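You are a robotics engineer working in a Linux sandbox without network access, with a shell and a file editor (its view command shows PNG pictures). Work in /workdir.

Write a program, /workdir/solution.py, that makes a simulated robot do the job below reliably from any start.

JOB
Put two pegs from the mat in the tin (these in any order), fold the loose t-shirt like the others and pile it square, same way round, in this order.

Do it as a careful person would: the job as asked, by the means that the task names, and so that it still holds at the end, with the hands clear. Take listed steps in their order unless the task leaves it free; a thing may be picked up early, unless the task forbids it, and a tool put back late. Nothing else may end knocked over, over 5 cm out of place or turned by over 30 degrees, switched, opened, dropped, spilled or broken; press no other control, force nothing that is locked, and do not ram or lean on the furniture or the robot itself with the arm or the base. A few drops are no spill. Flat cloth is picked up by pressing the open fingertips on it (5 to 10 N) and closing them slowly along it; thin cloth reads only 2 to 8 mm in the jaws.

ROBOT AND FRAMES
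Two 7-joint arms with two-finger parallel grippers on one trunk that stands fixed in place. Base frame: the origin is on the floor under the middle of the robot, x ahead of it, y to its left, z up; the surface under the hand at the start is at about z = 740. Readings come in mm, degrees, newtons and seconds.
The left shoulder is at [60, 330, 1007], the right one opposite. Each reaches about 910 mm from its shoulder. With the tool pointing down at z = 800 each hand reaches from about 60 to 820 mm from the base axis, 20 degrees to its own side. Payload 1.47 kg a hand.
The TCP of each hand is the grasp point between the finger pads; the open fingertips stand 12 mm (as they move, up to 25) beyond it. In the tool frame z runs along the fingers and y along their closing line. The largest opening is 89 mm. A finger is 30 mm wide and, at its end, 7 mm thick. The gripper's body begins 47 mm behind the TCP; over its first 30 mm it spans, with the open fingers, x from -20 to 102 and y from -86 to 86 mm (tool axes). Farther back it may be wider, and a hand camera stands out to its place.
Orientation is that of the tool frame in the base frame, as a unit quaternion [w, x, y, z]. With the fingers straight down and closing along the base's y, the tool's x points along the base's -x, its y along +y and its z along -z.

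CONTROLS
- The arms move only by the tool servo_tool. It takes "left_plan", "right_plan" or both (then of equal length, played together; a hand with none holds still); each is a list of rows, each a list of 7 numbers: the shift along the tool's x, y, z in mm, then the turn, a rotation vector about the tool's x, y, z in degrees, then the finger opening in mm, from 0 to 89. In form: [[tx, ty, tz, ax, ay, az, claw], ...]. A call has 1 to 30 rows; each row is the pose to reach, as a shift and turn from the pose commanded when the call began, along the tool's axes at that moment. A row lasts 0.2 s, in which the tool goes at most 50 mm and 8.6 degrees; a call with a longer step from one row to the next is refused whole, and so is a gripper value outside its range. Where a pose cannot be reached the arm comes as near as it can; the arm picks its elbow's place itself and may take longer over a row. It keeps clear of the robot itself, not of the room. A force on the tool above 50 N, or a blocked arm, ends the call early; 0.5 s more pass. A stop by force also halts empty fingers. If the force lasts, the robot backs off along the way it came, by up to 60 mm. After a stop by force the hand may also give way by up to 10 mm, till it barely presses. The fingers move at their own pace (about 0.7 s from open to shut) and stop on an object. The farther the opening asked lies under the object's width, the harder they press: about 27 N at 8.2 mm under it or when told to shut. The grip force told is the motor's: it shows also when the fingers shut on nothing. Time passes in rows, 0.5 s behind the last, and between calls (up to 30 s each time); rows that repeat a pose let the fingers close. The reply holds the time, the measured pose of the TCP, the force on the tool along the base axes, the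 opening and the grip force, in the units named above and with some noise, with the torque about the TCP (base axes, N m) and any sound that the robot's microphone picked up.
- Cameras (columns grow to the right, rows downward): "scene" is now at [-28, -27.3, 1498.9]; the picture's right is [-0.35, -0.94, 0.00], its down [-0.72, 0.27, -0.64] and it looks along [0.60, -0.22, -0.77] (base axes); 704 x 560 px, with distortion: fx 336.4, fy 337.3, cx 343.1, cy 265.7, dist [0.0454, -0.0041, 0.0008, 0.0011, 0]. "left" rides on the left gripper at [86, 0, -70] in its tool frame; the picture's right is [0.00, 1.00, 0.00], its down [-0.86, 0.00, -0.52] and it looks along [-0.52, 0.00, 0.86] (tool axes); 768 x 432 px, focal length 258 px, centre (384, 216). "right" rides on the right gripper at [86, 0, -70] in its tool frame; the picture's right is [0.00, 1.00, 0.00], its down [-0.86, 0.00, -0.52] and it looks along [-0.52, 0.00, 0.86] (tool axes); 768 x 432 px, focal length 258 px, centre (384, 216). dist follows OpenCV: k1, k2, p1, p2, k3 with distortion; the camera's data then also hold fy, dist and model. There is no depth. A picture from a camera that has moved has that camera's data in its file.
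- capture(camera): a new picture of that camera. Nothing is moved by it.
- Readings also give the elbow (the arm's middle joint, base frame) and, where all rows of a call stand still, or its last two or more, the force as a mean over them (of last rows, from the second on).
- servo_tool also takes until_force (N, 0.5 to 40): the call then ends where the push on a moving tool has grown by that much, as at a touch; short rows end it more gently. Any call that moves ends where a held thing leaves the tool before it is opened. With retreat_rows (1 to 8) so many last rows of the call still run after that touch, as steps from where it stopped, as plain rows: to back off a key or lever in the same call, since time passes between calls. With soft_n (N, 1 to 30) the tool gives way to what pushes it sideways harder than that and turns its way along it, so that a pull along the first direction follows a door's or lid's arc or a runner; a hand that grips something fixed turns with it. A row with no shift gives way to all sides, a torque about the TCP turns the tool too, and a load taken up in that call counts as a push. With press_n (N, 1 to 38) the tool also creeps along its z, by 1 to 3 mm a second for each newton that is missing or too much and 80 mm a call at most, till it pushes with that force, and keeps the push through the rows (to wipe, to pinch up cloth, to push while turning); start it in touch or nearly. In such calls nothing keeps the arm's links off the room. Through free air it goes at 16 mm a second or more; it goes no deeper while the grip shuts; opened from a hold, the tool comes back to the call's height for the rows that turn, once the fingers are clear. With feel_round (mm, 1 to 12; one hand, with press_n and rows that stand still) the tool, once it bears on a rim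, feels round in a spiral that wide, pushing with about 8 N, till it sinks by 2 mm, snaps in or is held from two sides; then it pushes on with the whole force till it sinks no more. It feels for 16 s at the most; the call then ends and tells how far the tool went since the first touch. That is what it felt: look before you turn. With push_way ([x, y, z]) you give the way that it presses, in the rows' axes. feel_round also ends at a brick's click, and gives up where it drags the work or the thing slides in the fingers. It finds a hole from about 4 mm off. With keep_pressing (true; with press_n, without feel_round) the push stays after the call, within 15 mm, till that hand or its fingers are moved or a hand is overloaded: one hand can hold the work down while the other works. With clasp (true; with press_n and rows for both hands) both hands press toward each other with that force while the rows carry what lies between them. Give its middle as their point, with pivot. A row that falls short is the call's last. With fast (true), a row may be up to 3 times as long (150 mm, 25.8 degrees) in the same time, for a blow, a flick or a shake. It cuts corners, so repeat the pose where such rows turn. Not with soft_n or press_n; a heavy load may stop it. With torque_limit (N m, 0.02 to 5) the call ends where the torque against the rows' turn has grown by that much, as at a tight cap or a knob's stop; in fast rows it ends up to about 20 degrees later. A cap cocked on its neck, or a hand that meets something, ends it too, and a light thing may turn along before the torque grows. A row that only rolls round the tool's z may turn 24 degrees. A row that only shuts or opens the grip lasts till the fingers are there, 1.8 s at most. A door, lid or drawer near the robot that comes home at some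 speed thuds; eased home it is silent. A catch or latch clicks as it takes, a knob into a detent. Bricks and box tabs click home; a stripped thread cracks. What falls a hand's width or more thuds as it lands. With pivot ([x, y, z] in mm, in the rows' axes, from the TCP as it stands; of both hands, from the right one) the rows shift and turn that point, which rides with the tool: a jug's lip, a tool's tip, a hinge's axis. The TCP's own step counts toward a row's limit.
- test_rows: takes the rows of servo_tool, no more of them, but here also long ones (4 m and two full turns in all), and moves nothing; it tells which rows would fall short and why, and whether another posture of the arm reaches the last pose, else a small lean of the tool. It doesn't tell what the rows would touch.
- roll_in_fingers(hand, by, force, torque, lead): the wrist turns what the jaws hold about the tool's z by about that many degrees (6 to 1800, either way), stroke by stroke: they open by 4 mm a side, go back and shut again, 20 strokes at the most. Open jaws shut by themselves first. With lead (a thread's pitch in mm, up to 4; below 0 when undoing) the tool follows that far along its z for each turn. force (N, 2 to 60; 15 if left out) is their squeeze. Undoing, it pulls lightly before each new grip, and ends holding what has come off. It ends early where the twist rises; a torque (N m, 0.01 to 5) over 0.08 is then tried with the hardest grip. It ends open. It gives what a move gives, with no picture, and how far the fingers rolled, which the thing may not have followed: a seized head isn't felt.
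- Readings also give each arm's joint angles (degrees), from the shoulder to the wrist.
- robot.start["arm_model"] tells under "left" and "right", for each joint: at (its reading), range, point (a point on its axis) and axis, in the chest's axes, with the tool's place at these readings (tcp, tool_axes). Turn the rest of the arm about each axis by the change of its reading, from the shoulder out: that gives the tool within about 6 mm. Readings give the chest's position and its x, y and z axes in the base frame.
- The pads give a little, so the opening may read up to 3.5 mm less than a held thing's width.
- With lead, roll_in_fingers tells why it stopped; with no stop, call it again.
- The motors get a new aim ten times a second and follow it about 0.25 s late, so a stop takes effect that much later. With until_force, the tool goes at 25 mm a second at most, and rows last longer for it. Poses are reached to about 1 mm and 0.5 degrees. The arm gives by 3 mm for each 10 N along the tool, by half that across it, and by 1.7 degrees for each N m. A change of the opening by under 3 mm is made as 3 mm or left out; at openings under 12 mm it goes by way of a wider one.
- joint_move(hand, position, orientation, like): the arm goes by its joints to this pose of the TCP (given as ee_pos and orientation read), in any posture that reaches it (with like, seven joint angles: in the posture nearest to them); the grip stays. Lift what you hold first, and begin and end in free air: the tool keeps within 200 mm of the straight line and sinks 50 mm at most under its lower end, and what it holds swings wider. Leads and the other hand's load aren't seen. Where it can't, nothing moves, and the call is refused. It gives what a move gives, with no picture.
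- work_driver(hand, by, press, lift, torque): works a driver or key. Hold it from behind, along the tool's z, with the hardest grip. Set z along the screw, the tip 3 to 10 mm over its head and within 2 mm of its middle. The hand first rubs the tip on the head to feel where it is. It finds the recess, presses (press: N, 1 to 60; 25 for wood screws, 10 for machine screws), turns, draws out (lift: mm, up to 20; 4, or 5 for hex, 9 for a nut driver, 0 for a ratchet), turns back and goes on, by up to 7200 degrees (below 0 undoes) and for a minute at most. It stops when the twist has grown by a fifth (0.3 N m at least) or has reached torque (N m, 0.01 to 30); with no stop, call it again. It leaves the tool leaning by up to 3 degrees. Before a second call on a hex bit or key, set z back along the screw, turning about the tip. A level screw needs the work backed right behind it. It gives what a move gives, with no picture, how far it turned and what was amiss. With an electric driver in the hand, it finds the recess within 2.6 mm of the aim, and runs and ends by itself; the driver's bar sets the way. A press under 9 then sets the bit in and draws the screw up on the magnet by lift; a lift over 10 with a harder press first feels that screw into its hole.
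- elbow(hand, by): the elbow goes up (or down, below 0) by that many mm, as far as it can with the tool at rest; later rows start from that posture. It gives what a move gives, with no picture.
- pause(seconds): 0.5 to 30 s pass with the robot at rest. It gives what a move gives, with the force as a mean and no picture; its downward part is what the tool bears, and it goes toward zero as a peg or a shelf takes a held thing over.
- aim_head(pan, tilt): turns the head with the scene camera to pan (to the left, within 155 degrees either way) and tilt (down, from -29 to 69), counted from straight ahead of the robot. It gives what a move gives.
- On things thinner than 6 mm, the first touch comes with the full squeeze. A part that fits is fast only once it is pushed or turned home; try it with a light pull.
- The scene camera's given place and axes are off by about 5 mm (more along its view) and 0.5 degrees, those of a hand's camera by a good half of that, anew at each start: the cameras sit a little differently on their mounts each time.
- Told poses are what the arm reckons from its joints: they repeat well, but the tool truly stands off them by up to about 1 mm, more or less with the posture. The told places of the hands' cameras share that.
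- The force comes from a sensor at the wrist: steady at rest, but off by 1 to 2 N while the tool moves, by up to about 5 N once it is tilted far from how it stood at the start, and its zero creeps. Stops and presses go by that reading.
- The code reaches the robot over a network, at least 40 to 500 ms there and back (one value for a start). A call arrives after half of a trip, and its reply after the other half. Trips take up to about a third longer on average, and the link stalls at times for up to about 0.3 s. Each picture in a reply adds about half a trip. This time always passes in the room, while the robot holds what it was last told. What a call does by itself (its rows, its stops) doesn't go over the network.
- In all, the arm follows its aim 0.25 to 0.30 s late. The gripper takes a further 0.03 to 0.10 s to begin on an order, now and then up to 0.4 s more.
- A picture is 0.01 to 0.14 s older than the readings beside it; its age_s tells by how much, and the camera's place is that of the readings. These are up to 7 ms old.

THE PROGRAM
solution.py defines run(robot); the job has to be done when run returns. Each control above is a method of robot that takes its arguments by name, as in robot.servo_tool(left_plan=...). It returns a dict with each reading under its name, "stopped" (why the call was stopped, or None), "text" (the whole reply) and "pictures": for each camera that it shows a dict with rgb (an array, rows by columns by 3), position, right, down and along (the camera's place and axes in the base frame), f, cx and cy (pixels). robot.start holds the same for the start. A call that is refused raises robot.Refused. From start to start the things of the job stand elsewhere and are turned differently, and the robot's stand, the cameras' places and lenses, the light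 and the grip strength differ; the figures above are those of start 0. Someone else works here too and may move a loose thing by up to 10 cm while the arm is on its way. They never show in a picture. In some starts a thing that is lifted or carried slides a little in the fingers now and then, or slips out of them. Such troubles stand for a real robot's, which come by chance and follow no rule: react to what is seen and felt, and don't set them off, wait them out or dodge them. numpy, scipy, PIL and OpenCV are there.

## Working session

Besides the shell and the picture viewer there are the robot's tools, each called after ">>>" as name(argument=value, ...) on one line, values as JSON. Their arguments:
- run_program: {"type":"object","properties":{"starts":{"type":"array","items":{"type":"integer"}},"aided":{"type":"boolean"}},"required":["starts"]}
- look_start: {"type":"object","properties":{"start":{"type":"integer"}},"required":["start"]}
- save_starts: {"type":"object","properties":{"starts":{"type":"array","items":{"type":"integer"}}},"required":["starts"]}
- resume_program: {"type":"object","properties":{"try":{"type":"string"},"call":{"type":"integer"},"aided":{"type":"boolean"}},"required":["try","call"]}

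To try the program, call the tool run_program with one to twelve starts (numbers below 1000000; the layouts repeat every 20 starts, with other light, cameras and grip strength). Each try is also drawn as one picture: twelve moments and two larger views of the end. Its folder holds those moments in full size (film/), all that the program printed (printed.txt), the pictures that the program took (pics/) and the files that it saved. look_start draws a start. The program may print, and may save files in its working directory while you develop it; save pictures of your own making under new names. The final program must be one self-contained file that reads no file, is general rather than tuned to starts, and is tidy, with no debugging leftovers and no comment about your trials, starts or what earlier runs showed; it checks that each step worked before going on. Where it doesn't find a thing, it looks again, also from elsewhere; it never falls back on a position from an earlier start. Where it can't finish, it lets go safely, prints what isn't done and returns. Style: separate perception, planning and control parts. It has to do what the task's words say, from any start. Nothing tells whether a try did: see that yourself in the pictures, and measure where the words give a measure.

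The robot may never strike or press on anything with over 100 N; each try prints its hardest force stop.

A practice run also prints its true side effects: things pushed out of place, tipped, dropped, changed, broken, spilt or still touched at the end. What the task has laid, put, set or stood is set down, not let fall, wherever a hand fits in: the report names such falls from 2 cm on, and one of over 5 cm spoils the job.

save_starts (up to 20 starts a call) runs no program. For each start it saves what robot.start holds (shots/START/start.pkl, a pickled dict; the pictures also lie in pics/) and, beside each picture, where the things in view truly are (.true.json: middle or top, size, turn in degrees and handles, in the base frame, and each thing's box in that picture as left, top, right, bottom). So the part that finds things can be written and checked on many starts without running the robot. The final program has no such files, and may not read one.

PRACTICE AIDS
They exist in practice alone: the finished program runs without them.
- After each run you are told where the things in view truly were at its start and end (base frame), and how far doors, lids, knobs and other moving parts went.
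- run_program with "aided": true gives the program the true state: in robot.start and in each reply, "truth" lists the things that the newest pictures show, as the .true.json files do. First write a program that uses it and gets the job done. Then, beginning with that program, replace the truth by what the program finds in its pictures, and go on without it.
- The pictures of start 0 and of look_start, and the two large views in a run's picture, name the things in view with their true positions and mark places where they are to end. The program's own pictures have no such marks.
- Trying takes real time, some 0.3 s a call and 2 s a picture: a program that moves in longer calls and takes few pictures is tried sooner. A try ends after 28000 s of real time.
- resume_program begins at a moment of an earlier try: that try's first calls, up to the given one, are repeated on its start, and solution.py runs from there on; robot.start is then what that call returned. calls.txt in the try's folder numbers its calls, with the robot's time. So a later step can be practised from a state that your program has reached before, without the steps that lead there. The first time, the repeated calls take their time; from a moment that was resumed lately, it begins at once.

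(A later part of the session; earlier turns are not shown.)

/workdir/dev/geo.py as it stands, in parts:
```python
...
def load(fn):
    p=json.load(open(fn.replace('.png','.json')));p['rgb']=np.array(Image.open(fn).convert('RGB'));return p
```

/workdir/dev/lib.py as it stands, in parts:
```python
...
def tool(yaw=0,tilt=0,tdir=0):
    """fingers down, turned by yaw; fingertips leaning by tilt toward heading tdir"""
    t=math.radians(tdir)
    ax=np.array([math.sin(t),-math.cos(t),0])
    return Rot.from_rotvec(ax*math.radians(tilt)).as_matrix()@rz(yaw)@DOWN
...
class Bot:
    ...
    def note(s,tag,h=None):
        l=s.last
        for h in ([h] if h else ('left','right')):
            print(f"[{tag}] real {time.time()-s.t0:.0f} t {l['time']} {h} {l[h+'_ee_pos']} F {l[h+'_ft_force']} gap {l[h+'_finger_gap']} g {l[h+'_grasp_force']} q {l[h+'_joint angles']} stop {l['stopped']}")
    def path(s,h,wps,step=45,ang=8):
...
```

View /workdir/runs/003_start0/film.png

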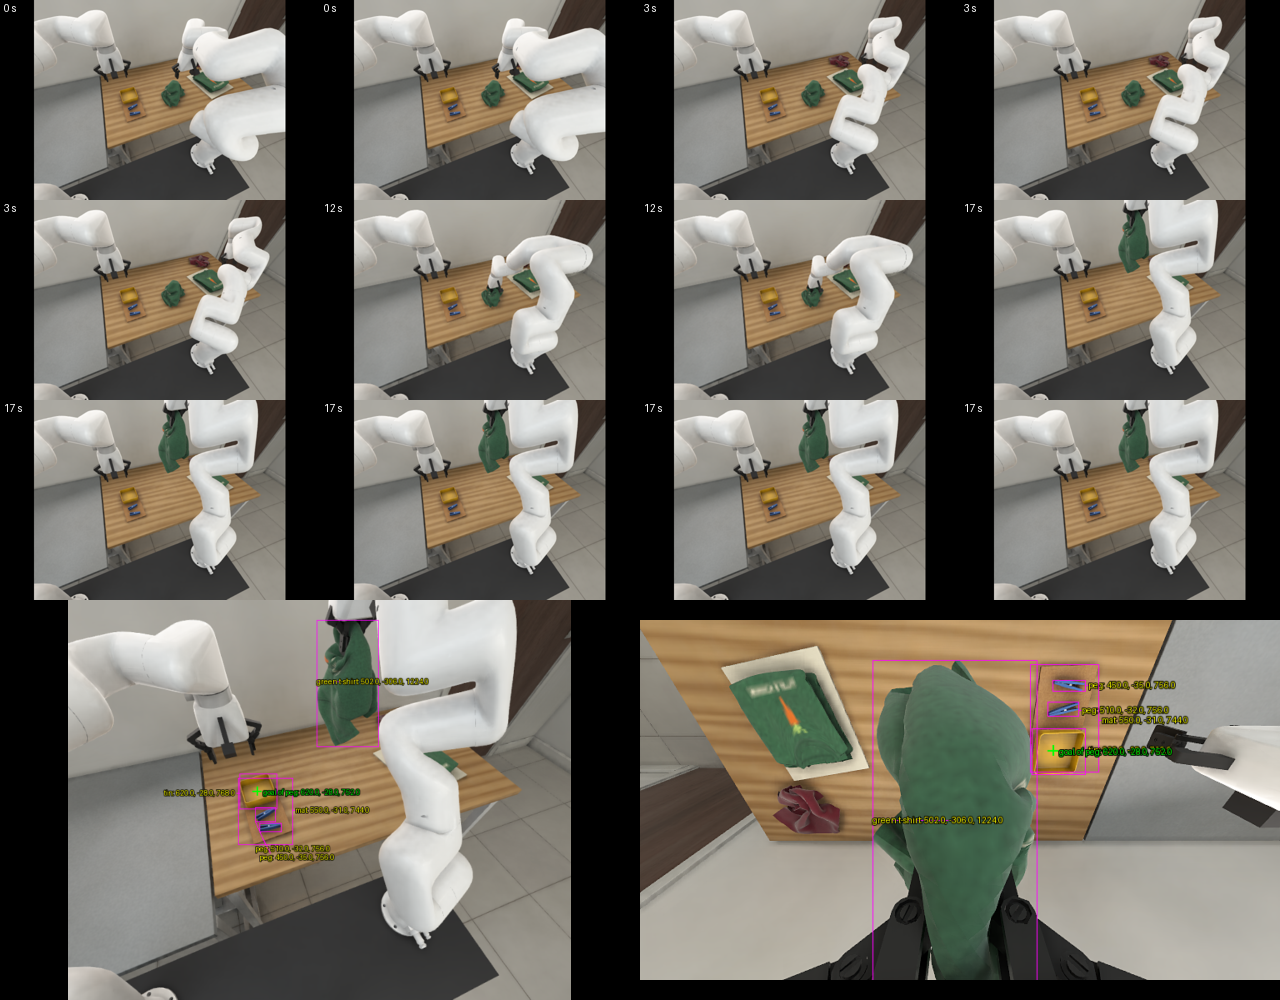

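View /workdir/pics/t.jpg

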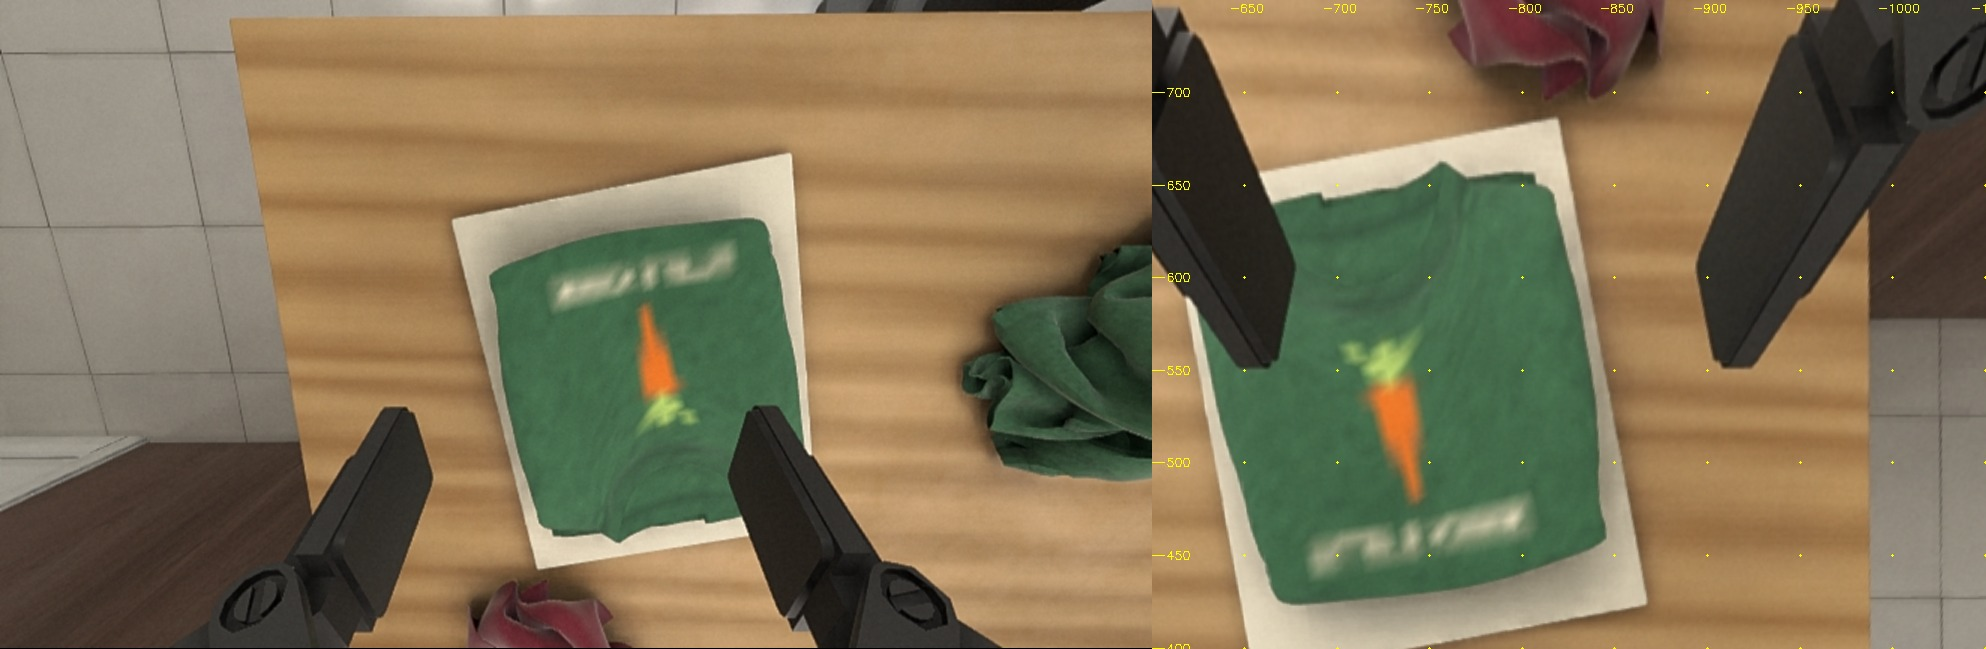

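```bash
cd /workdir && cat >> dev/lib.py <<'E'
class Arm:
    def __init__(s,m,chest=(0,0,1007)):
        s.at=np.array(m['at']);s.rng=np.array(m['range']);s.pt=np.array(m['point'])+chest
        s.ax=np.array(m['axis']);s.ax/=np.linalg.norm(s.ax,axis=1)[:,None]
        s.tcp=np.array(m['tcp'])+chest;s.R0=Rot.from_matrix(np.array(m['tool_axes']).T).as_matrix()
    def fk(s,q):
        R=np.eye(3);t=np.zeros(3);pts=[];axs=[]
        for i in range(7):
            pts.append(R@s.pt[i]+t);axs.append(R@s.ax[i])
            Ri=cv2.Rodrigues(s.ax[i]*math.radians(q[i]-s.at[i]))[0]
            t=t+R@(s.pt[i]-Ri@s.pt[i]);R=R@Ri
        return R@s.tcp+t,R@s.R0,np.array(pts),np.array(axs)
    def ik(s,p,R,q0,it=80,ref=None):
        q=np.array(q0,float)
        for _ in range(it):
            p1,R1,pts,axs=s.fk(q)
            e=np.r_[p-p1,300*cv2.Rodrigues(R@R1.T)[0].ravel()]
            if np.linalg.norm(e)<0.3 and ref is None: break
            J=np.vstack([np.cross(axs,p1-pts).T,300*axs.T])
            Ji=J.T@np.linalg.inv(J@J.T+400*np.eye(6))
            d=np.degrees(Ji@e)
            if ref is not None: d+=(np.eye(7)-np.linalg.pinv(J)@J)@(np.array(ref)-q)*0.3
            q=np.clip(q+d*min(1,15/max(1e-9,abs(d).max())),s.rng[:,0]+2,s.rng[:,1]-2)
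        return q,np.linalg.norm(e)
E
python3 -c "
import sys;sys.path.insert(0,'dev')
from lib import *
import pickle
d=pickle.load(open('shots/0/start.pkl','rb'))
L=Arm(d['arm_model']['left']);Rr=Arm(d['arm_model']['right'])
print(Rr.fk([20.0, 29.0, -61.3, 21.8, 38.9, 136.4, 171.6])[0])
for z in (755,950,1200):
 for tilt in (0,30,45,60,90):
  out=[]
  for x in (300,400,500,600,700,800):
    hd=math.degrees(math.atan2(-700,x-60));q=L.at;best=None
    for y in range(200,-700,-20):
        hd=math.degrees(math.atan2(y-330,x-60))
        q1,e=L.ik(np.array([x,y,z]),tool(hd,tilt,hd),q,40)
        if e<3: q=q1;best=y
        elif best is not None: break
    out.append(best)
  print(z,tilt,out)
"

```

```text
[ 502.3556406  -305.2656267  1294.87779406]
755 0 [-340, -300, -240, -140, 0, None]
755 30 [-460, -420, -360, -300, -200, -40]
755 45 [-480, -460, -400, -340, -240, -100]
755 60 [-500, -460, -420, -340, -260, -120]
755 90 [-420, -400, -340, -260, -160, 0]
950 0 [20, -260, -200, -100, 80, None]
950 30 [-100, -40, 80, -280, -180, -20]
950 45 [-500, -460, -420, -340, -260, -120]
950 60 [-40, 20, 160, -380, -300, -180]
950 90 [-520, -480, -440, -380, -280, -160]
1200 0 [40, -100, None, None, None, None]
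1200 30 [-120, -60, -240, -140, None, None]
1200 45 [-180, -140, -40, -240, -120, 60]
1200 60 [-240, -180, -100, 20, -220, -80]
1200 90 [-160, -120, -40, 80, -280, -140]
```

```bash
cd /workdir && mkdir -p stamps && rm -f stamps/* && cat > solution.py <<'E'
import os,sys,time
def run(robot):
    sys.path.insert(0,'/workdir/dev')
    from lib import Bot,tool,np
    start=int(os.getcwd().split('start')[-1])
    now=time.time();open(f'/workdir/stamps/{start}','w').write(str(now))
    first=min(float(open('/workdir/stamps/'+f).read() or now) for f in os.listdir('/workdir/stamps'))
    print('began',round(now-first))
    if now-first>200: return
    b=Bot(robot)
    def shirt(r=None):
        for t in (r or b.last)['truth']:
            if 'shirt' in t['name']: return t
    def tell(tag):
        t=shirt();print(tag,round(time.time()-now),b.last['time'],b.last['right_ee_pos'],b.last['right_finger_gap'],b.last['right_ft_force'],b.last['stopped'],t and (t['own_corners'],t['neck'],t['lies_open']))
    t=shirt();oc=np.array(t['own_corners']);c=np.array(t['centre'])
    k=[0,1,2,3,5,10,11,12,16,17,19,4].index(start)
    v=k%4
    if v==3: p=np.array([542,-347,845.]) if start!=4 else np.array([488,-403,845.])
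    else: p=oc[[2,3,0][v]].copy()
    w=[40,25,60][k//4]
    d=p-c;yaw=np.degrees(np.arctan2(d[1],d[0]))
    yaw=(yaw+135)%180-135
    if yaw>20: yaw=20
    b.go(right=dict(p=[p[0],p[1],900],R=tool(yaw),c=w),left=dict(p=[480,60,1100],R=tool(-90,20,-90)));b.note('above')
    if v==3:
        b.go(right=dict(p=p));b.go(right=dict(c=0,n=1))
    else:
        b.go(right=dict(p=[p[0],p[1],780]));tell('near')
        b.go(right=dict(p=[p[0],p[1],745],step=10),until_force=5);tell('touch')
        b.go(right=dict(c=0,n=3),press_n=7)
    tell('shut')
    b.go(right=[dict(p=[p[0],p[1],900]),dict(p=[400,-350,1330])]);tell('up')
    b.cap('scene');b.cap('left');print(shirt(b.lastcap))
    b.go(right=[dict(p=[450,-350,1250]),dict(p=[600,-350,1150]),dict(p=[650,-350,1050]),dict(p=[500,-450,850]),dict(p=[350,-550,790])]);tell('laid')
    b.cap('left');print(shirt(b.lastcap))
    b.note('end','right')
E
```

```text
(no output)
```

>>> run_program(starts=[0,1,2,3,5,10,11,12,16,17,19,4], aided=true)

```text
start 0: the program ran to its end; ended at 12 s after 9 calls; force stops 0; side effects: none; picture: runs/004_start0/film.png
truly, at the start (base frame, mm): peg middle [510.0, -32.0, 756.0], turned -74.0 degrees; tin top [620.0, -28.0, 752.0], turned -88.0 degrees; peg middle [450.0, -35.0, 756.0], turned -99.0 degrees; green t-shirt middle [524.0, -365.0, 775.0], its own corners (two of the hem, then the upper outer ends) [[443.0, -360.0, 742.0], [519.0, -342.0, 741.0], [541.0, -463.0, 741.0], [463.0, -292.0, 743.0]], the middle of its top edge [615.0, -418.0, 741.0], 17% lying open; mat middle [550.0, -31.0, 744.0], turned -88.0 degrees; tin middle [620.0, -28.0, 768.0], turned -88.0 degrees
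truly, at the end (base frame, mm): peg middle [510.0, -32.0, 756.0], turned -74.0 degrees; tin top [620.0, -28.0, 752.0], turned -88.0 degrees; peg middle [450.0, -35.0, 756.0], turned -99.0 degrees; green t-shirt middle [524.0, -365.0, 775.0], its own corners (two of the hem, then the upper outer ends) [[443.0, -360.0, 742.0], [519.0, -342.0, 741.0], [541.0, -463.0, 741.0], [463.0, -292.0, 743.0]], the middle of its top edge [615.0, -418.0, 741.0], 17% lying open; mat middle [550.0, -31.0, 744.0], turned -88.0 degrees; tin middle [620.0, -28.0, 768.0], turned -88.0 degrees
began 30
[above] real 4 t 4.3 left [483.1, 46.6, 1094.7] F [0.0, -0.7, 0.3] gap 88.8 g 0.0 q [-38.9, 64.1, 117.1, 98.3, -56.4, 94.5, -175.5] stop None
[above] real 4 t 4.3 right [515.6, -440.7, 931.3] F [0.1, 0.0, -0.3] gap 49.3 g 0.1 q [-131.6, -96.9, 59.8, 113.4, 84.0, 120.2, 175.2] stop None
near 5 5.1 [518.3, -442.5, 911.1] 40.3 [0.1, 0.2, 0.0] None ([[443.0, -360.0, 742.0], [519.0, -342.0, 741.0], [541.0, -463.0, 741.0], [463.0, -292.0, 743.0]], [615.0, -418.0, 741.0], 0.17)
touch 7 6.3 [518.5, -442.0, 899.3] 40.3 [0.2, 0.1, 0.0] None ([[443.0, -360.0, 742.0], [519.0, -342.0, 741.0], [541.0, -463.0, 741.0], [463.0, -292.0, 743.0]], [615.0, -418.0, 741.0], 0.17)
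shut 9 8.2 [518.4, -441.8, 892.7] 0.0 [0.2, 0.0, 0.2] None ([[443.0, -360.0, 742.0], [519.0, -342.0, 741.0], [541.0, -463.0, 741.0], [463.0, -292.0, 743.0]], [615.0, -418.0, 741.0], 0.17)
up 11 9.0 [526.4, -447.4, 893.3] 0.0 [0.1, 0.0, 0.3] None ([[443.0, -360.0, 742.0], [519.0, -342.0, 741.0], [541.0, -463.0, 741.0], [463.0, -292.0, 743.0]], [615.0, -418.0, 741.0], 0.17)
{'name': 'green t-shirt', 'centre': [524.0, -365.0, 775.0], 'corners': [[415.0, -297.0, 744.0], [496.0, -465.0, 746.0], [622.0, -431.0, 750.0], [562.0, -280.0, 750.0]], 'top_z': 867.0, 'own_corners': [[443.0, -360.0, 742.0], [519.0, -342.0, 741.0], [541.0, -463.0, 741.0], [463.0, -292.0, 743.0]], 'lies_open': 0.17, 'neck': [615.0, -418.0, 741.0]}
laid 17 11.8 [458.2, -362.0, 1208.3] 0.0 [-0.1, 0.0, -0.1] None ([[443.0, -360.0, 742.0], [519.0, -342.0, 741.0], [541.0, -463.0, 741.0], [463.0, -292.0, 743.0]], [615.0, -418.0, 741.0], 0.17)
{'name': 'green t-shirt', 'centre': [524.0, -365.0, 775.0], 'corners': [[415.0, -297.0, 744.0], [496.0, -465.0, 746.0], [622.0, -431.0, 750.0], [562.0, -280.0, 750.0]], 'top_z': 867.0, 'own_corners': [[443.0, -360.0, 742.0], [519.0, -342.0, 741.0], [541.0, -463.0, 741.0], [463.0, -292.0, 743.0]], 'lies_open': 0.17, 'neck': [615.0, -418.0, 741.0]}
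[end] real 19 t 11.8 right [458.2, -362.0, 1208.3] F [-0.1, 0.0, -0.1] gap 0.0 g 19.8 q [-148.8, -72.8, 25.8, 75.9, 77.7, 155.2, 175.3] stop None

start 1: the program ran to its end; ended at 11 s after 9 calls; force stops 0; side effects: none; picture: runs/004_start1/film.png
truly, at the start (base frame, mm): peg middle [388.0, 16.0, 756.0], turned -123.0 degrees; tin top [546.0, -48.0, 752.0], turned -112.0 degrees; peg middle [444.0, -7.0, 756.0], turned -98.0 degrees; green t-shirt middle [524.0, -365.0, 775.0], its own corners (two of the hem, then the upper outer ends) [[444.0, -360.0, 742.0], [519.0, -342.0, 741.0], [541.0, -463.0, 741.0], [463.0, -292.0, 743.0]], the middle of its top edge [615.0, -418.0, 741.0], 17% lying open; mat middle [481.0, -22.0, 744.0], turned -112.0 degrees; tin middle [546.0, -48.0, 768.0], turned -112.0 degrees
truly, at the end (base frame, mm): peg middle [388.0, 16.0, 756.0], turned -123.0 degrees; tin top [546.0, -48.0, 752.0], turned -112.0 degrees; peg middle [444.0, -7.0, 756.0], turned -98.0 degrees; green t-shirt middle [524.0, -365.0, 775.0], its own corners (two of the hem, then the upper outer ends) [[444.0, -360.0, 742.0], [519.0, -342.0, 741.0], [541.0, -463.0, 741.0], [463.0, -292.0, 743.0]], the middle of its top edge [615.0, -418.0, 741.0], 17% lying open; mat middle [481.0, -22.0, 744.0], turned -112.0 degrees; tin middle [546.0, -48.0, 768.0], turned -112.0 degrees
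began 33
[above] real 3 t 2.7 left [440.1, 65.1, 1102.2] F [-0.1, -0.3, 0.1] gap 88.8 g 0.1 q [114.7, -34.8, -62.4, 108.0, -27.4, 77.8, -175.1] stop None
[above] real 3 t 2.7 right [461.1, -297.4, 906.0] F [0.2, -0.3, 0.1] gap 40.0 g 0.1 q [-113.4, -115.6, 51.6, 128.3, 89.3, 135.1, 175.2] stop None
near 4 3.5 [460.8, -297.8, 896.3] 40.0 [0.1, -0.2, 0.1] None ([[444.0, -360.0, 742.0], [519.0, -342.0, 741.0], [541.0, -463.0, 741.0], [463.0, -292.0, 743.0]], [615.0, -418.0, 741.0], 0.17)
touch 5 4.7 [459.5, -299.1, 887.7] 40.0 [-0.1, 0.1, 0.0] None ([[444.0, -360.0, 742.0], [519.0, -342.0, 741.0], [541.0, -463.0, 741.0], [463.0, -292.0, 743.0]], [615.0, -418.0, 741.0], 0.17)
shut 7 6.5 [459.4, -299.9, 881.5] 0.0 [0.0, 0.0, 0.1] None ([[444.0, -360.0, 742.0], [519.0, -342.0, 741.0], [541.0, -463.0, 741.0], [463.0, -292.0, 743.0]], [615.0, -418.0, 741.0], 0.17)
up 12 9.4 [403.5, -346.3, 1309.4] 0.0 [0.2, 0.0, -0.1] None ([[444.0, -360.0, 742.0], [519.0, -342.0, 741.0], [541.0, -463.0, 741.0], [463.0, -292.0, 743.0]], [615.0, -418.0, 741.0], 0.17)
{'name': 'green t-shirt', 'centre': [524.0, -365.0, 775.0], 'corners': [[416.0, -297.0, 744.0], [496.0, -465.0, 746.0], [622.0, -430.0, 750.0], [562.0, -280.0, 750.0]], 'top_z': 867.0, 'own_corners': [[444.0, -360.0, 742.0], [519.0, -342.0, 741.0], [541.0, -463.0, 741.0], [463.0, -292.0, 743.0]], 'lies_open': 0.17, 'neck': [615.0, -418.0, 741.0]}
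laid 17 11.2 [486.8, -349.8, 1225.3] 0.0 [0.2, -0.1, 0.0] None ([[444.0, -360.0, 742.0], [519.0, -342.0, 741.0], [541.0, -463.0, 741.0], [463.0, -292.0, 743.0]], [615.0, -418.0, 741.0], 0.17)
{'name': 'green t-shirt', 'centre': [524.0, -365.0, 775.0], 'corners': [[416.0, -297.0, 744.0], [496.0, -465.0, 746.0], [622.0, -430.0, 750.0], [562.0, -280.0, 750.0]], 'top_z': 867.0, 'own_corners': [[444.0, -360.0, 742.0], [519.0, -342.0, 741.0], [541.0, -463.0, 741.0], [463.0, -292.0, 743.0]], 'lies_open': 0.17, 'neck': [615.0, -418.0, 741.0]}
[end] real 19 t 11.2 right [486.8, -349.8, 1225.3] F [0.2, -0.1, 0.0] gap 0.0 g 18.5 q [-150.0, -67.5, 27.8, 66.2, 86.6, 154.7, 175.5] stop None

start 2: the program ran to its end; ended at 20 s after 9 calls; force stops 0; side effects: te tee is still touched; picture: runs/004_start2/film.png
truly, at the start (base frame, mm): peg middle [456.0, -111.0, 756.0], turned -98.0 degrees; tin top [626.0, -103.0, 752.0], turned -87.0 degrees; peg middle [516.0, -109.0, 756.0], turned -73.0 degrees; green t-shirt middle [524.0, -365.0, 775.0], its own corners (two of the hem, then the upper outer ends) [[444.0, -360.0, 742.0], [519.0, -342.0, 741.0], [541.0, -463.0, 741.0], [463.0, -292.0, 743.0]], the middle of its top edge [615.0, -418.0, 741.0], 17% lying open; mat middle [556.0, -107.0, 744.0], turned -87.0 degrees; tin middle [626.0, -103.0, 768.0], turned -87.0 degrees
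truly, at the end (base frame, mm): peg middle [456.0, -111.0, 756.0], turned -98.0 degrees; tin top [626.0, -103.0, 752.0], turned -87.0 degrees; peg middle [516.0, -109.0, 756.0], turned -73.0 degrees; green t-shirt middle [477.0, -485.0, 757.0], its own corners (two of the hem, then the upper outer ends) [[355.0, -522.0, 741.0], [550.0, -452.0, 742.0], [695.0, -414.0, 743.0], [415.0, -472.0, 742.0]], the middle of its top edge [551.0, -385.0, 742.0], 36% lying open; folded green t-shirt middle [539.0, -796.0, 758.0], turned -79.0 degrees; folded green t-shirt middle [529.0, -809.0, 779.0], turned -76.0 degrees; cream linen board middle [534.0, -805.0, 744.0], turned -77.0 degrees; mat middle [556.0, -107.0, 744.0], turned -87.0 degrees; tin middle [626.0, -103.0, 768.0], turned -87.0 degrees
began 1
[above] real 5 t 5.0 left [470.0, 49.8, 1098.4] F [0.8, -0.4, -0.1] gap 88.8 g 0.0 q [170.7, -98.9, -28.5, 98.6, -91.4, 133.3, -175.6] stop None
[above] real 5 t 5.0 right [443.8, -360.2, 900.3] F [0.1, -0.3, -0.2] gap 40.4 g 0.0 q [-59.9, -18.8, 53.6, 139.9, 18.8, 53.0, 164.3] stop None
near 16 6.7 [444.1, -360.2, 780.0] 40.4 [-0.3, -0.2, 1.0] None ([[444.0, -360.0, 741.0], [519.0, -342.0, 741.0], [541.0, -463.0, 741.0], [463.0, -292.0, 743.0]], [615.0, -417.0, 742.0], 0.17)
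touch 31 8.1 [444.8, -359.0, 772.8] 37.2 [0.2, 1.1, 3.6] stopped in row 2 (right hand): the force on the tool changed by as much as was asked; the commanded pose now lies on the row's line, as far along as the tool got ([[444.0, -360.0, 741.0], [520.0, -343.0, 741.0], [541.0, -463.0, 741.0], [463.0, -292.0, 743.0]], [616.0, -417.0, 742.0], 0.17)
shut 69 10.6 [445.0, -359.5, 772.8] 8.4 [-1.1, 0.7, 7.2] None ([[447.0, -362.0, 741.0], [521.0, -345.0, 742.0], [541.0, -463.0, 741.0], [460.0, -297.0, 743.0]], [616.0, -417.0, 742.0], 0.17)
up 110 14.1 [402.2, -350.2, 1328.0] 8.0 [0.3, 0.0, -0.9] None ([[387.0, -352.0, 1259.0], [406.0, -406.0, 1067.0], [478.0, -373.0, 989.0], [358.0, -360.0, 1120.0]], [444.0, -350.0, 1073.0], 0.12)
{'name': 'green t-shirt', 'centre': [441.0, -358.0, 1187.0], 'corners': [[347.0, -378.0, 1215.0], [508.0, -444.0, 1121.0], [527.0, -342.0, 1073.0], [444.0, -271.0, 1123.0]], 'top_z': 1343.0, 'own_corners': [[387.0, -352.0, 1258.0], [403.0, -411.0, 1068.0], [479.0, -373.0, 989.0], [362.0, -360.0, 1119.0]], 'lies_open': 0.12, 'neck': [441.0, -350.0, 1073.0]}
laid 174 19.4 [349.1, -547.2, 789.1] 8.0 [0.8, 0.0, 0.2] None ([[355.0, -522.0, 741.0], [550.0, -452.0, 742.0], [695.0, -414.0, 743.0], [415.0, -472.0, 742.0]], [551.0, -385.0, 742.0], 0.36)
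{'name': 'green t-shirt', 'centre': [477.0, -485.0, 757.0], 'corners': [[322.0, -535.0, 751.0], [483.0, -592.0, 758.0], [704.0, -424.0, 750.0], [540.0, -326.0, 753.0]], 'top_z': 810.0, 'own_corners': [[355.0, -522.0, 741.0], [550.0, -452.0, 742.0], [695.0, -414.0, 743.0], [415.0, -472.0, 742.0]], 'lies_open': 0.36, 'neck': [551.0, -385.0, 742.0]}
[end] real 178 t 19.4 right [349.1, -547.2, 789.1] F [0.8, 0.0, 0.2] gap 8.0 g 27.8 q [-126.5, -26.1, 94.1, 148.2, 44.8, 38.8, 113.9] stop None

start 3: the program ran to its end; ended at 10 s after 8 calls; force stops 0; side effects: none; picture: runs/004_start3/film.png
truly, at the start (base frame, mm): peg middle [483.0, 3.0, 756.0], turned -83.0 degrees; tin top [592.0, -11.0, 752.0], turned -97.0 degrees; peg middle [424.0, 11.0, 756.0], turned -108.0 degrees; green t-shirt middle [524.0, -365.0, 775.0], its own corners (two of the hem, then the upper outer ends) [[443.0, -360.0, 742.0], [519.0, -342.0, 741.0], [541.0, -463.0, 741.0], [463.0, -292.0, 743.0]], the middle of its top edge [615.0, -418.0, 741.0], 17% lying open; mat middle [523.0, -2.0, 744.0], turned -97.0 degrees; tin middle [592.0, -11.0, 768.0], turned -97.0 degrees
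truly, at the end (base frame, mm): peg middle [483.0, 3.0, 756.0], turned -83.0 degrees; tin top [592.0, -11.0, 752.0], turned -97.0 degrees; peg middle [424.0, 11.0, 756.0], turned -108.0 degrees; green t-shirt middle [524.0, -365.0, 775.0], its own corners (two of the hem, then the upper outer ends) [[443.0, -360.0, 742.0], [519.0, -342.0, 741.0], [541.0, -463.0, 741.0], [463.0, -292.0, 743.0]], the middle of its top edge [615.0, -418.0, 741.0], 17% lying open; mat middle [523.0, -2.0, 744.0], turned -97.0 degrees; tin middle [592.0, -11.0, 768.0], turned -97.0 degrees
began 29
[above] real 4 t 3.3 left [448.2, 62.6, 1094.2] F [-0.3, 0.3, 0.1] gap 88.8 g 0.1 q [123.9, -46.6, -64.2, 107.5, -38.5, 81.6, -175.3] stop None
[above] real 4 t 3.3 right [471.0, -372.6, 967.9] F [-0.1, -0.1, 0.0] gap 65.2 g 0.1 q [-133.1, -109.7, 41.8, 119.5, 85.5, 141.0, 175.3] stop None
shut 7 6.6 [472.3, -372.8, 963.5] 0.0 [0.1, 0.1, -0.1] None ([[443.0, -360.0, 742.0], [519.0, -342.0, 741.0], [541.0, -463.0, 741.0], [463.0, -292.0, 743.0]], [615.0, -418.0, 741.0], 0.17)
up 8 7.4 [473.8, -372.3, 962.5] 0.0 [0.0, 0.1, 0.0] None ([[443.0, -360.0, 742.0], [519.0, -342.0, 741.0], [541.0, -463.0, 741.0], [463.0, -292.0, 743.0]], [615.0, -418.0, 741.0], 0.17)
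{'name': 'green t-shirt', 'centre': [524.0, -365.0, 775.0], 'corners': [[415.0, -297.0, 744.0], [496.0, -465.0, 746.0], [622.0, -431.0, 750.0], [562.0, -280.0, 750.0]], 'top_z': 867.0, 'own_corners': [[443.0, -360.0, 742.0], [519.0, -342.0, 741.0], [541.0, -463.0, 741.0], [463.0, -292.0, 743.0]], 'lies_open': 0.17, 'neck': [615.0, -418.0, 741.0]}
laid 15 9.8 [454.5, -354.1, 1196.6] 0.0 [0.1, 0.0, -0.1] None ([[443.0, -360.0, 742.0], [519.0, -342.0, 741.0], [541.0, -463.0, 741.0], [463.0, -292.0, 743.0]], [615.0, -418.0, 741.0], 0.17)
{'name': 'green t-shirt', 'centre': [524.0, -365.0, 775.0], 'corners': [[415.0, -297.0, 744.0], [496.0, -465.0, 746.0], [622.0, -431.0, 750.0], [562.0, -280.0, 750.0]], 'top_z': 867.0, 'own_corners': [[443.0, -360.0, 742.0], [519.0, -342.0, 741.0], [541.0, -463.0, 741.0], [463.0, -292.0, 743.0]], 'lies_open': 0.17, 'neck': [615.0, -418.0, 741.0]}
[end] real 16 t 9.8 right [454.5, -354.1, 1196.6] F [0.1, 0.0, -0.1] gap 0.0 g 19.5 q [-147.4, -75.8, 24.8, 80.0, 76.8, 155.5, 175.4] stop None

start 5: the program ran to its end; ended at 18 s after 9 calls; force stops 0; side effects: te tee is still touched; picture: runs/004_start5/film.png
truly, at the start (base frame, mm): peg middle [389.0, 30.0, 756.0], turned -106.0 degrees; tin top [558.0, 15.0, 752.0], turned -95.0 degrees; peg middle [449.0, 25.0, 756.0], turned -81.0 degrees; green t-shirt middle [524.0, -365.0, 775.0], its own corners (two of the hem, then the upper outer ends) [[444.0, -360.0, 742.0], [519.0, -342.0, 741.0], [541.0, -463.0, 741.0], [463.0, -292.0, 743.0]], the middle of its top edge [615.0, -418.0, 741.0], 17% lying open; mat middle [489.0, 21.0, 744.0], turned -95.0 degrees; tin middle [558.0, 15.0, 768.0], turned -95.0 degrees
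truly, at the end (base frame, mm): peg middle [389.0, 30.0, 756.0], turned -106.0 degrees; tin top [558.0, 15.0, 752.0], turned -95.0 degrees; peg middle [449.0, 25.0, 756.0], turned -81.0 degrees; green t-shirt middle [500.0, -411.0, 763.0], its own corners (two of the hem, then the upper outer ends) [[490.0, -285.0, 742.0], [515.0, -420.0, 764.0], [379.0, -558.0, 742.0], [418.0, -386.0, 744.0]], the middle of its top edge [526.0, -335.0, 782.0], 24% lying open; folded green t-shirt middle [494.0, -805.0, 779.0], turned -103.0 degrees; folded green t-shirt middle [504.0, -807.0, 758.0], turned -106.0 degrees; cream linen board middle [500.0, -803.0, 744.0], turned -105.0 degrees; tin middle [558.0, 15.0, 768.0], turned -95.0 degrees; mat middle [489.0, 21.0, 744.0], turned -95.0 degrees
began 32
[above] real 3 t 3.4 left [469.1, 54.6, 1096.5] F [0.1, -0.2, 0.0] gap 88.7 g 0.1 q [163.4, -94.7, -35.5, 99.1, -84.4, 126.5, -175.6] stop None
[above] real 3 t 3.4 right [540.4, -464.0, 900.2] F [-0.3, 0.1, 0.0] gap 24.4 g 0.0 q [47.7, 24.2, -69.6, 115.5, 26.8, 58.5, -134.5] stop None
near 7 4.6 [541.6, -462.6, 779.8] 24.4 [-0.2, 0.1, -0.3] None ([[444.0, -360.0, 742.0], [519.0, -342.0, 741.0], [541.0, -463.0, 741.0], [463.0, -292.0, 743.0]], [615.0, -418.0, 741.0], 0.17)
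touch 22 6.1 [541.6, -462.9, 769.7] 24.4 [-0.3, 0.0, 1.9] stopped in row 3 (right hand): the force on the tool changed by as much as was asked; the commanded pose now lies on the row's line, as far along as the tool got ([[444.0, -360.0, 742.0], [519.0, -342.0, 741.0], [541.0, -463.0, 741.0], [463.0, -292.0, 743.0]], [615.0, -418.0, 741.0], 0.17)
shut 53 8.3 [542.8, -462.8, 768.8] 3.2 [1.1, 0.7, 6.8] None ([[444.0, -360.0, 742.0], [519.0, -342.0, 741.0], [536.0, -462.0, 740.0], [463.0, -292.0, 743.0]], [615.0, -418.0, 741.0], 0.17)
up 85 11.9 [401.8, -347.8, 1326.9] 3.2 [0.1, 0.0, -0.7] None ([[376.0, -271.0, 813.0], [448.0, -306.0, 974.0], [377.0, -370.0, 1299.0], [454.0, -321.0, 822.0]], [324.0, -318.0, 1047.0], 0.1)
{'name': 'green t-shirt', 'centre': [411.0, -325.0, 1039.0], 'corners': [[314.0, -308.0, 1089.0], [445.0, -383.0, 862.0], [507.0, -290.0, 874.0], [318.0, -293.0, 1084.0]], 'top_z': 1311.0, 'own_corners': [[412.0, -292.0, 809.0], [457.0, -340.0, 975.0], [379.0, -371.0, 1296.0], [458.0, -363.0, 824.0]], 'lies_open': 0.1, 'neck': [336.0, -299.0, 1045.0]}
laid 147 17.4 [350.0, -549.8, 789.7] 3.2 [-0.1, 0.1, 0.0] None ([[490.0, -285.0, 742.0], [515.0, -420.0, 764.0], [379.0, -558.0, 742.0], [418.0, -386.0, 744.0]], [527.0, -335.0, 782.0], 0.24)
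{'name': 'green t-shirt', 'centre': [500.0, -411.0, 763.0], 'corners': [[348.0, -555.0, 759.0], [370.0, -565.0, 747.0], [612.0, -298.0, 750.0], [485.0, -268.0, 750.0]], 'top_z': 803.0, 'own_corners': [[490.0, -285.0, 742.0], [515.0, -420.0, 764.0], [379.0, -558.0, 742.0], [418.0, -386.0, 744.0]], 'lies_open': 0.24, 'neck': [526.0, -335.0, 782.0]}
[end] real 151 t 17.4 right [350.0, -549.8, 789.7] F [-0.1, 0.1, 0.0] gap 3.2 g 27.8 q [51.3, 15.6, -84.8, 149.3, 29.7, 32.8, -158.8] stop None

start 10: the program ran to its end; ended at 21 s after 9 calls; force stops 0; side effects: te tee is still touched; picture: runs/004_start10/film.png
truly, at the start (base frame, mm): peg middle [464.0, -16.0, 756.0], turned -71.0 degrees; tin top [574.0, -6.0, 752.0], turned -85.0 degrees; peg middle [405.0, -21.0, 756.0], turned -96.0 degrees; green t-shirt middle [524.0, -365.0, 775.0], its own corners (two of the hem, then the upper outer ends) [[444.0, -360.0, 742.0], [519.0, -342.0, 741.0], [541.0, -463.0, 741.0], [463.0, -292.0, 743.0]], the middle of its top edge [615.0, -418.0, 741.0], 17% lying open; tin middle [574.0, -6.0, 768.0], turned -85.0 degrees; mat middle [504.0, -12.0, 744.0], turned -85.0 degrees
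truly, at the end (base frame, mm): peg middle [464.0, -16.0, 756.0], turned -71.0 degrees; tin top [574.0, -6.0, 752.0], turned -85.0 degrees; peg middle [405.0, -21.0, 756.0], turned -96.0 degrees; green t-shirt middle [501.0, -491.0, 761.0], its own corners (two of the hem, then the upper outer ends) [[521.0, -350.0, 742.0], [454.0, -454.0, 741.0], [544.0, -428.0, 741.0], [373.0, -525.0, 745.0]], the middle of its top edge [516.0, -421.0, 787.0], 28% lying open; folded green t-shirt middle [495.0, -756.0, 758.0], turned -78.0 degrees; folded green t-shirt middle [485.0, -769.0, 779.0], turned -76.0 degrees; cream linen board middle [490.0, -765.0, 744.0], turned -77.0 degrees; tin middle [574.0, -6.0, 768.0], turned -85.0 degrees; mat middle [504.0, -12.0, 744.0], turned -85.0 degrees
began 0
[above] real 5 t 4.4 left [481.3, 54.8, 1087.8] F [0.2, 0.0, 0.2] gap 88.7 g 0.1 q [-14.9, 96.4, 145.4, 98.1, -87.8, 128.1, -175.1] stop None
[above] real 5 t 4.4 right [463.2, -292.0, 900.0] F [0.0, 0.1, 0.3] gap 24.8 g 0.0 q [57.0, -11.6, -50.4, 136.6, -11.5, 51.3, -115.5] stop None
near 8 5.9 [463.1, -292.1, 779.9] 24.8 [0.5, 0.3, 0.1] None ([[444.0, -360.0, 742.0], [519.0, -342.0, 741.0], [541.0, -463.0, 741.0], [464.0, -292.0, 741.0]], [615.0, -418.0, 741.0], 0.17)
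touch 27 7.5 [463.3, -292.7, 772.0] 24.8 [-0.5, -0.1, 3.1] stopped in row 3 (right hand): the force on the tool changed by as much as was asked; the commanded pose now lies on the row's line, as far along as the tool got ([[444.0, -360.0, 742.0], [519.0, -343.0, 741.0], [541.0, -463.0, 741.0], [464.0, -293.0, 741.0]], [615.0, -418.0, 741.0], 0.17)
shut 64 10.1 [464.0, -292.3, 771.3] 4.1 [-0.9, -1.0, 6.2] None ([[444.0, -360.0, 742.0], [519.0, -343.0, 742.0], [541.0, -463.0, 741.0], [464.0, -292.0, 740.0]], [615.0, -418.0, 742.0], 0.17)
up 111 13.6 [402.1, -348.1, 1327.5] 3.6 [-0.2, -0.4, -0.5] None ([[337.0, -340.0, 1017.0], [385.0, -439.0, 868.0], [431.0, -402.0, 897.0], [395.0, -339.0, 1263.0]], [410.0, -319.0, 1102.0], 0.11)
{'name': 'green t-shirt', 'centre': [424.0, -373.0, 1102.0], 'corners': [[339.0, -314.0, 1050.0], [378.0, -435.0, 889.0], [502.0, -449.0, 962.0], [442.0, -287.0, 1065.0]], 'top_z': 1311.0, 'own_corners': [[332.0, -332.0, 1019.0], [400.0, -433.0, 867.0], [428.0, -397.0, 897.0], [395.0, -339.0, 1264.0]], 'lies_open': 0.11, 'neck': [408.0, -321.0, 1102.0]}
laid 198 20.1 [350.2, -549.7, 790.8] 3.6 [0.3, 0.3, 0.2] None ([[521.0, -350.0, 742.0], [454.0, -454.0, 741.0], [544.0, -428.0, 741.0], [373.0, -525.0, 745.0]], [516.0, -421.0, 787.0], 0.28)
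{'name': 'green t-shirt', 'centre': [501.0, -491.0, 761.0], 'corners': [[334.0, -546.0, 755.0], [517.0, -575.0, 749.0], [649.0, -470.0, 747.0], [514.0, -342.0, 756.0]], 'top_z': 803.0, 'own_corners': [[521.0, -350.0, 742.0], [454.0, -454.0, 741.0], [544.0, -428.0, 741.0], [373.0, -525.0, 745.0]], 'lies_open': 0.28, 'neck': [516.0, -421.0, 787.0]}
[end] real 206 t 20.1 right [350.2, -549.7, 790.8] F [0.3, 0.3, 0.2] gap 3.6 g 27.5 q [39.6, 1.6, -76.3, 150.6, 3.2, 29.0, -169.6] stop None

start 11: the program ran to its end; ended at 25 s after 9 calls; force stops 0; side effects: te tee is still touched; picture: runs/004_start11/film.png
truly, at the start (base frame, mm): peg middle [384.0, -70.0, 756.0], turned -103.0 degrees; tin top [554.0, -77.0, 752.0], turned -92.0 degrees; peg middle [444.0, -72.0, 756.0], turned -78.0 degrees; green t-shirt middle [524.0, -365.0, 775.0], its own corners (two of the hem, then the upper outer ends) [[444.0, -360.0, 742.0], [519.0, -342.0, 741.0], [541.0, -463.0, 741.0], [463.0, -292.0, 743.0]], the middle of its top edge [615.0, -418.0, 741.0], 17% lying open; tin middle [554.0, -77.0, 768.0], turned -92.0 degrees; mat middle [484.0, -74.0, 744.0], turned -92.0 degrees; folded green t-shirt middle [508.0, -796.0, 779.0], turned -71.0 degrees; folded green t-shirt middle [517.0, -783.0, 758.0], turned -74.0 degrees; cream linen board middle [512.0, -792.0, 744.0], turned -72.0 degrees
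truly, at the end (base frame, mm): peg middle [384.0, -70.0, 756.0], turned -103.0 degrees; tin top [554.0, -77.0, 752.0], turned -92.0 degrees; peg middle [444.0, -72.0, 756.0], turned -78.0 degrees; green t-shirt middle [493.0, -466.0, 761.0], its own corners (two of the hem, then the upper outer ends) [[481.0, -435.0, 742.0], [667.0, -459.0, 754.0], [659.0, -380.0, 741.0], [422.0, -488.0, 743.0]], the middle of its top edge [556.0, -394.0, 741.0], 27% lying open; folded green t-shirt middle [517.0, -783.0, 758.0], turned -74.0 degrees; folded green t-shirt middle [508.0, -796.0, 779.0], turned -71.0 degrees; cream linen board middle [512.0, -792.0, 744.0], turned -72.0 degrees; tin middle [554.0, -77.0, 768.0], turned -92.0 degrees; mat middle [484.0, -74.0, 744.0], turned -92.0 degrees
began 32
[above] real 5 t 5.0 left [477.8, 51.6, 1098.2] F [0.2, -0.1, -0.4] gap 88.8 g 0.1 q [-16.6, 93.3, 143.3, 97.3, -84.9, 125.6, -175.3] stop None
[above] real 5 t 5.0 right [443.8, -360.1, 900.0] F [0.0, 0.2, -0.1] gap 25.2 g 0.0 q [-75.4, -29.3, 67.0, 138.8, 32.0, 58.0, 153.8] stop None
near 13 6.5 [444.5, -359.6, 780.1] 25.2 [-0.7, 0.3, 2.0] None ([[444.0, -360.0, 741.0], [519.0, -342.0, 741.0], [541.0, -463.0, 741.0], [464.0, -290.0, 743.0]], [616.0, -417.0, 742.0], 0.17)
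touch 33 7.9 [445.2, -359.9, 776.4] 25.2 [-0.6, 0.1, 3.7] stopped in row 2 (right hand): the force on the tool changed by as much as was asked; the commanded pose now lies on the row's line, as far along as the tool got ([[444.0, -360.0, 741.0], [519.0, -342.0, 741.0], [541.0, -463.0, 741.0], [464.0, -290.0, 743.0]], [616.0, -417.0, 742.0], 0.18)
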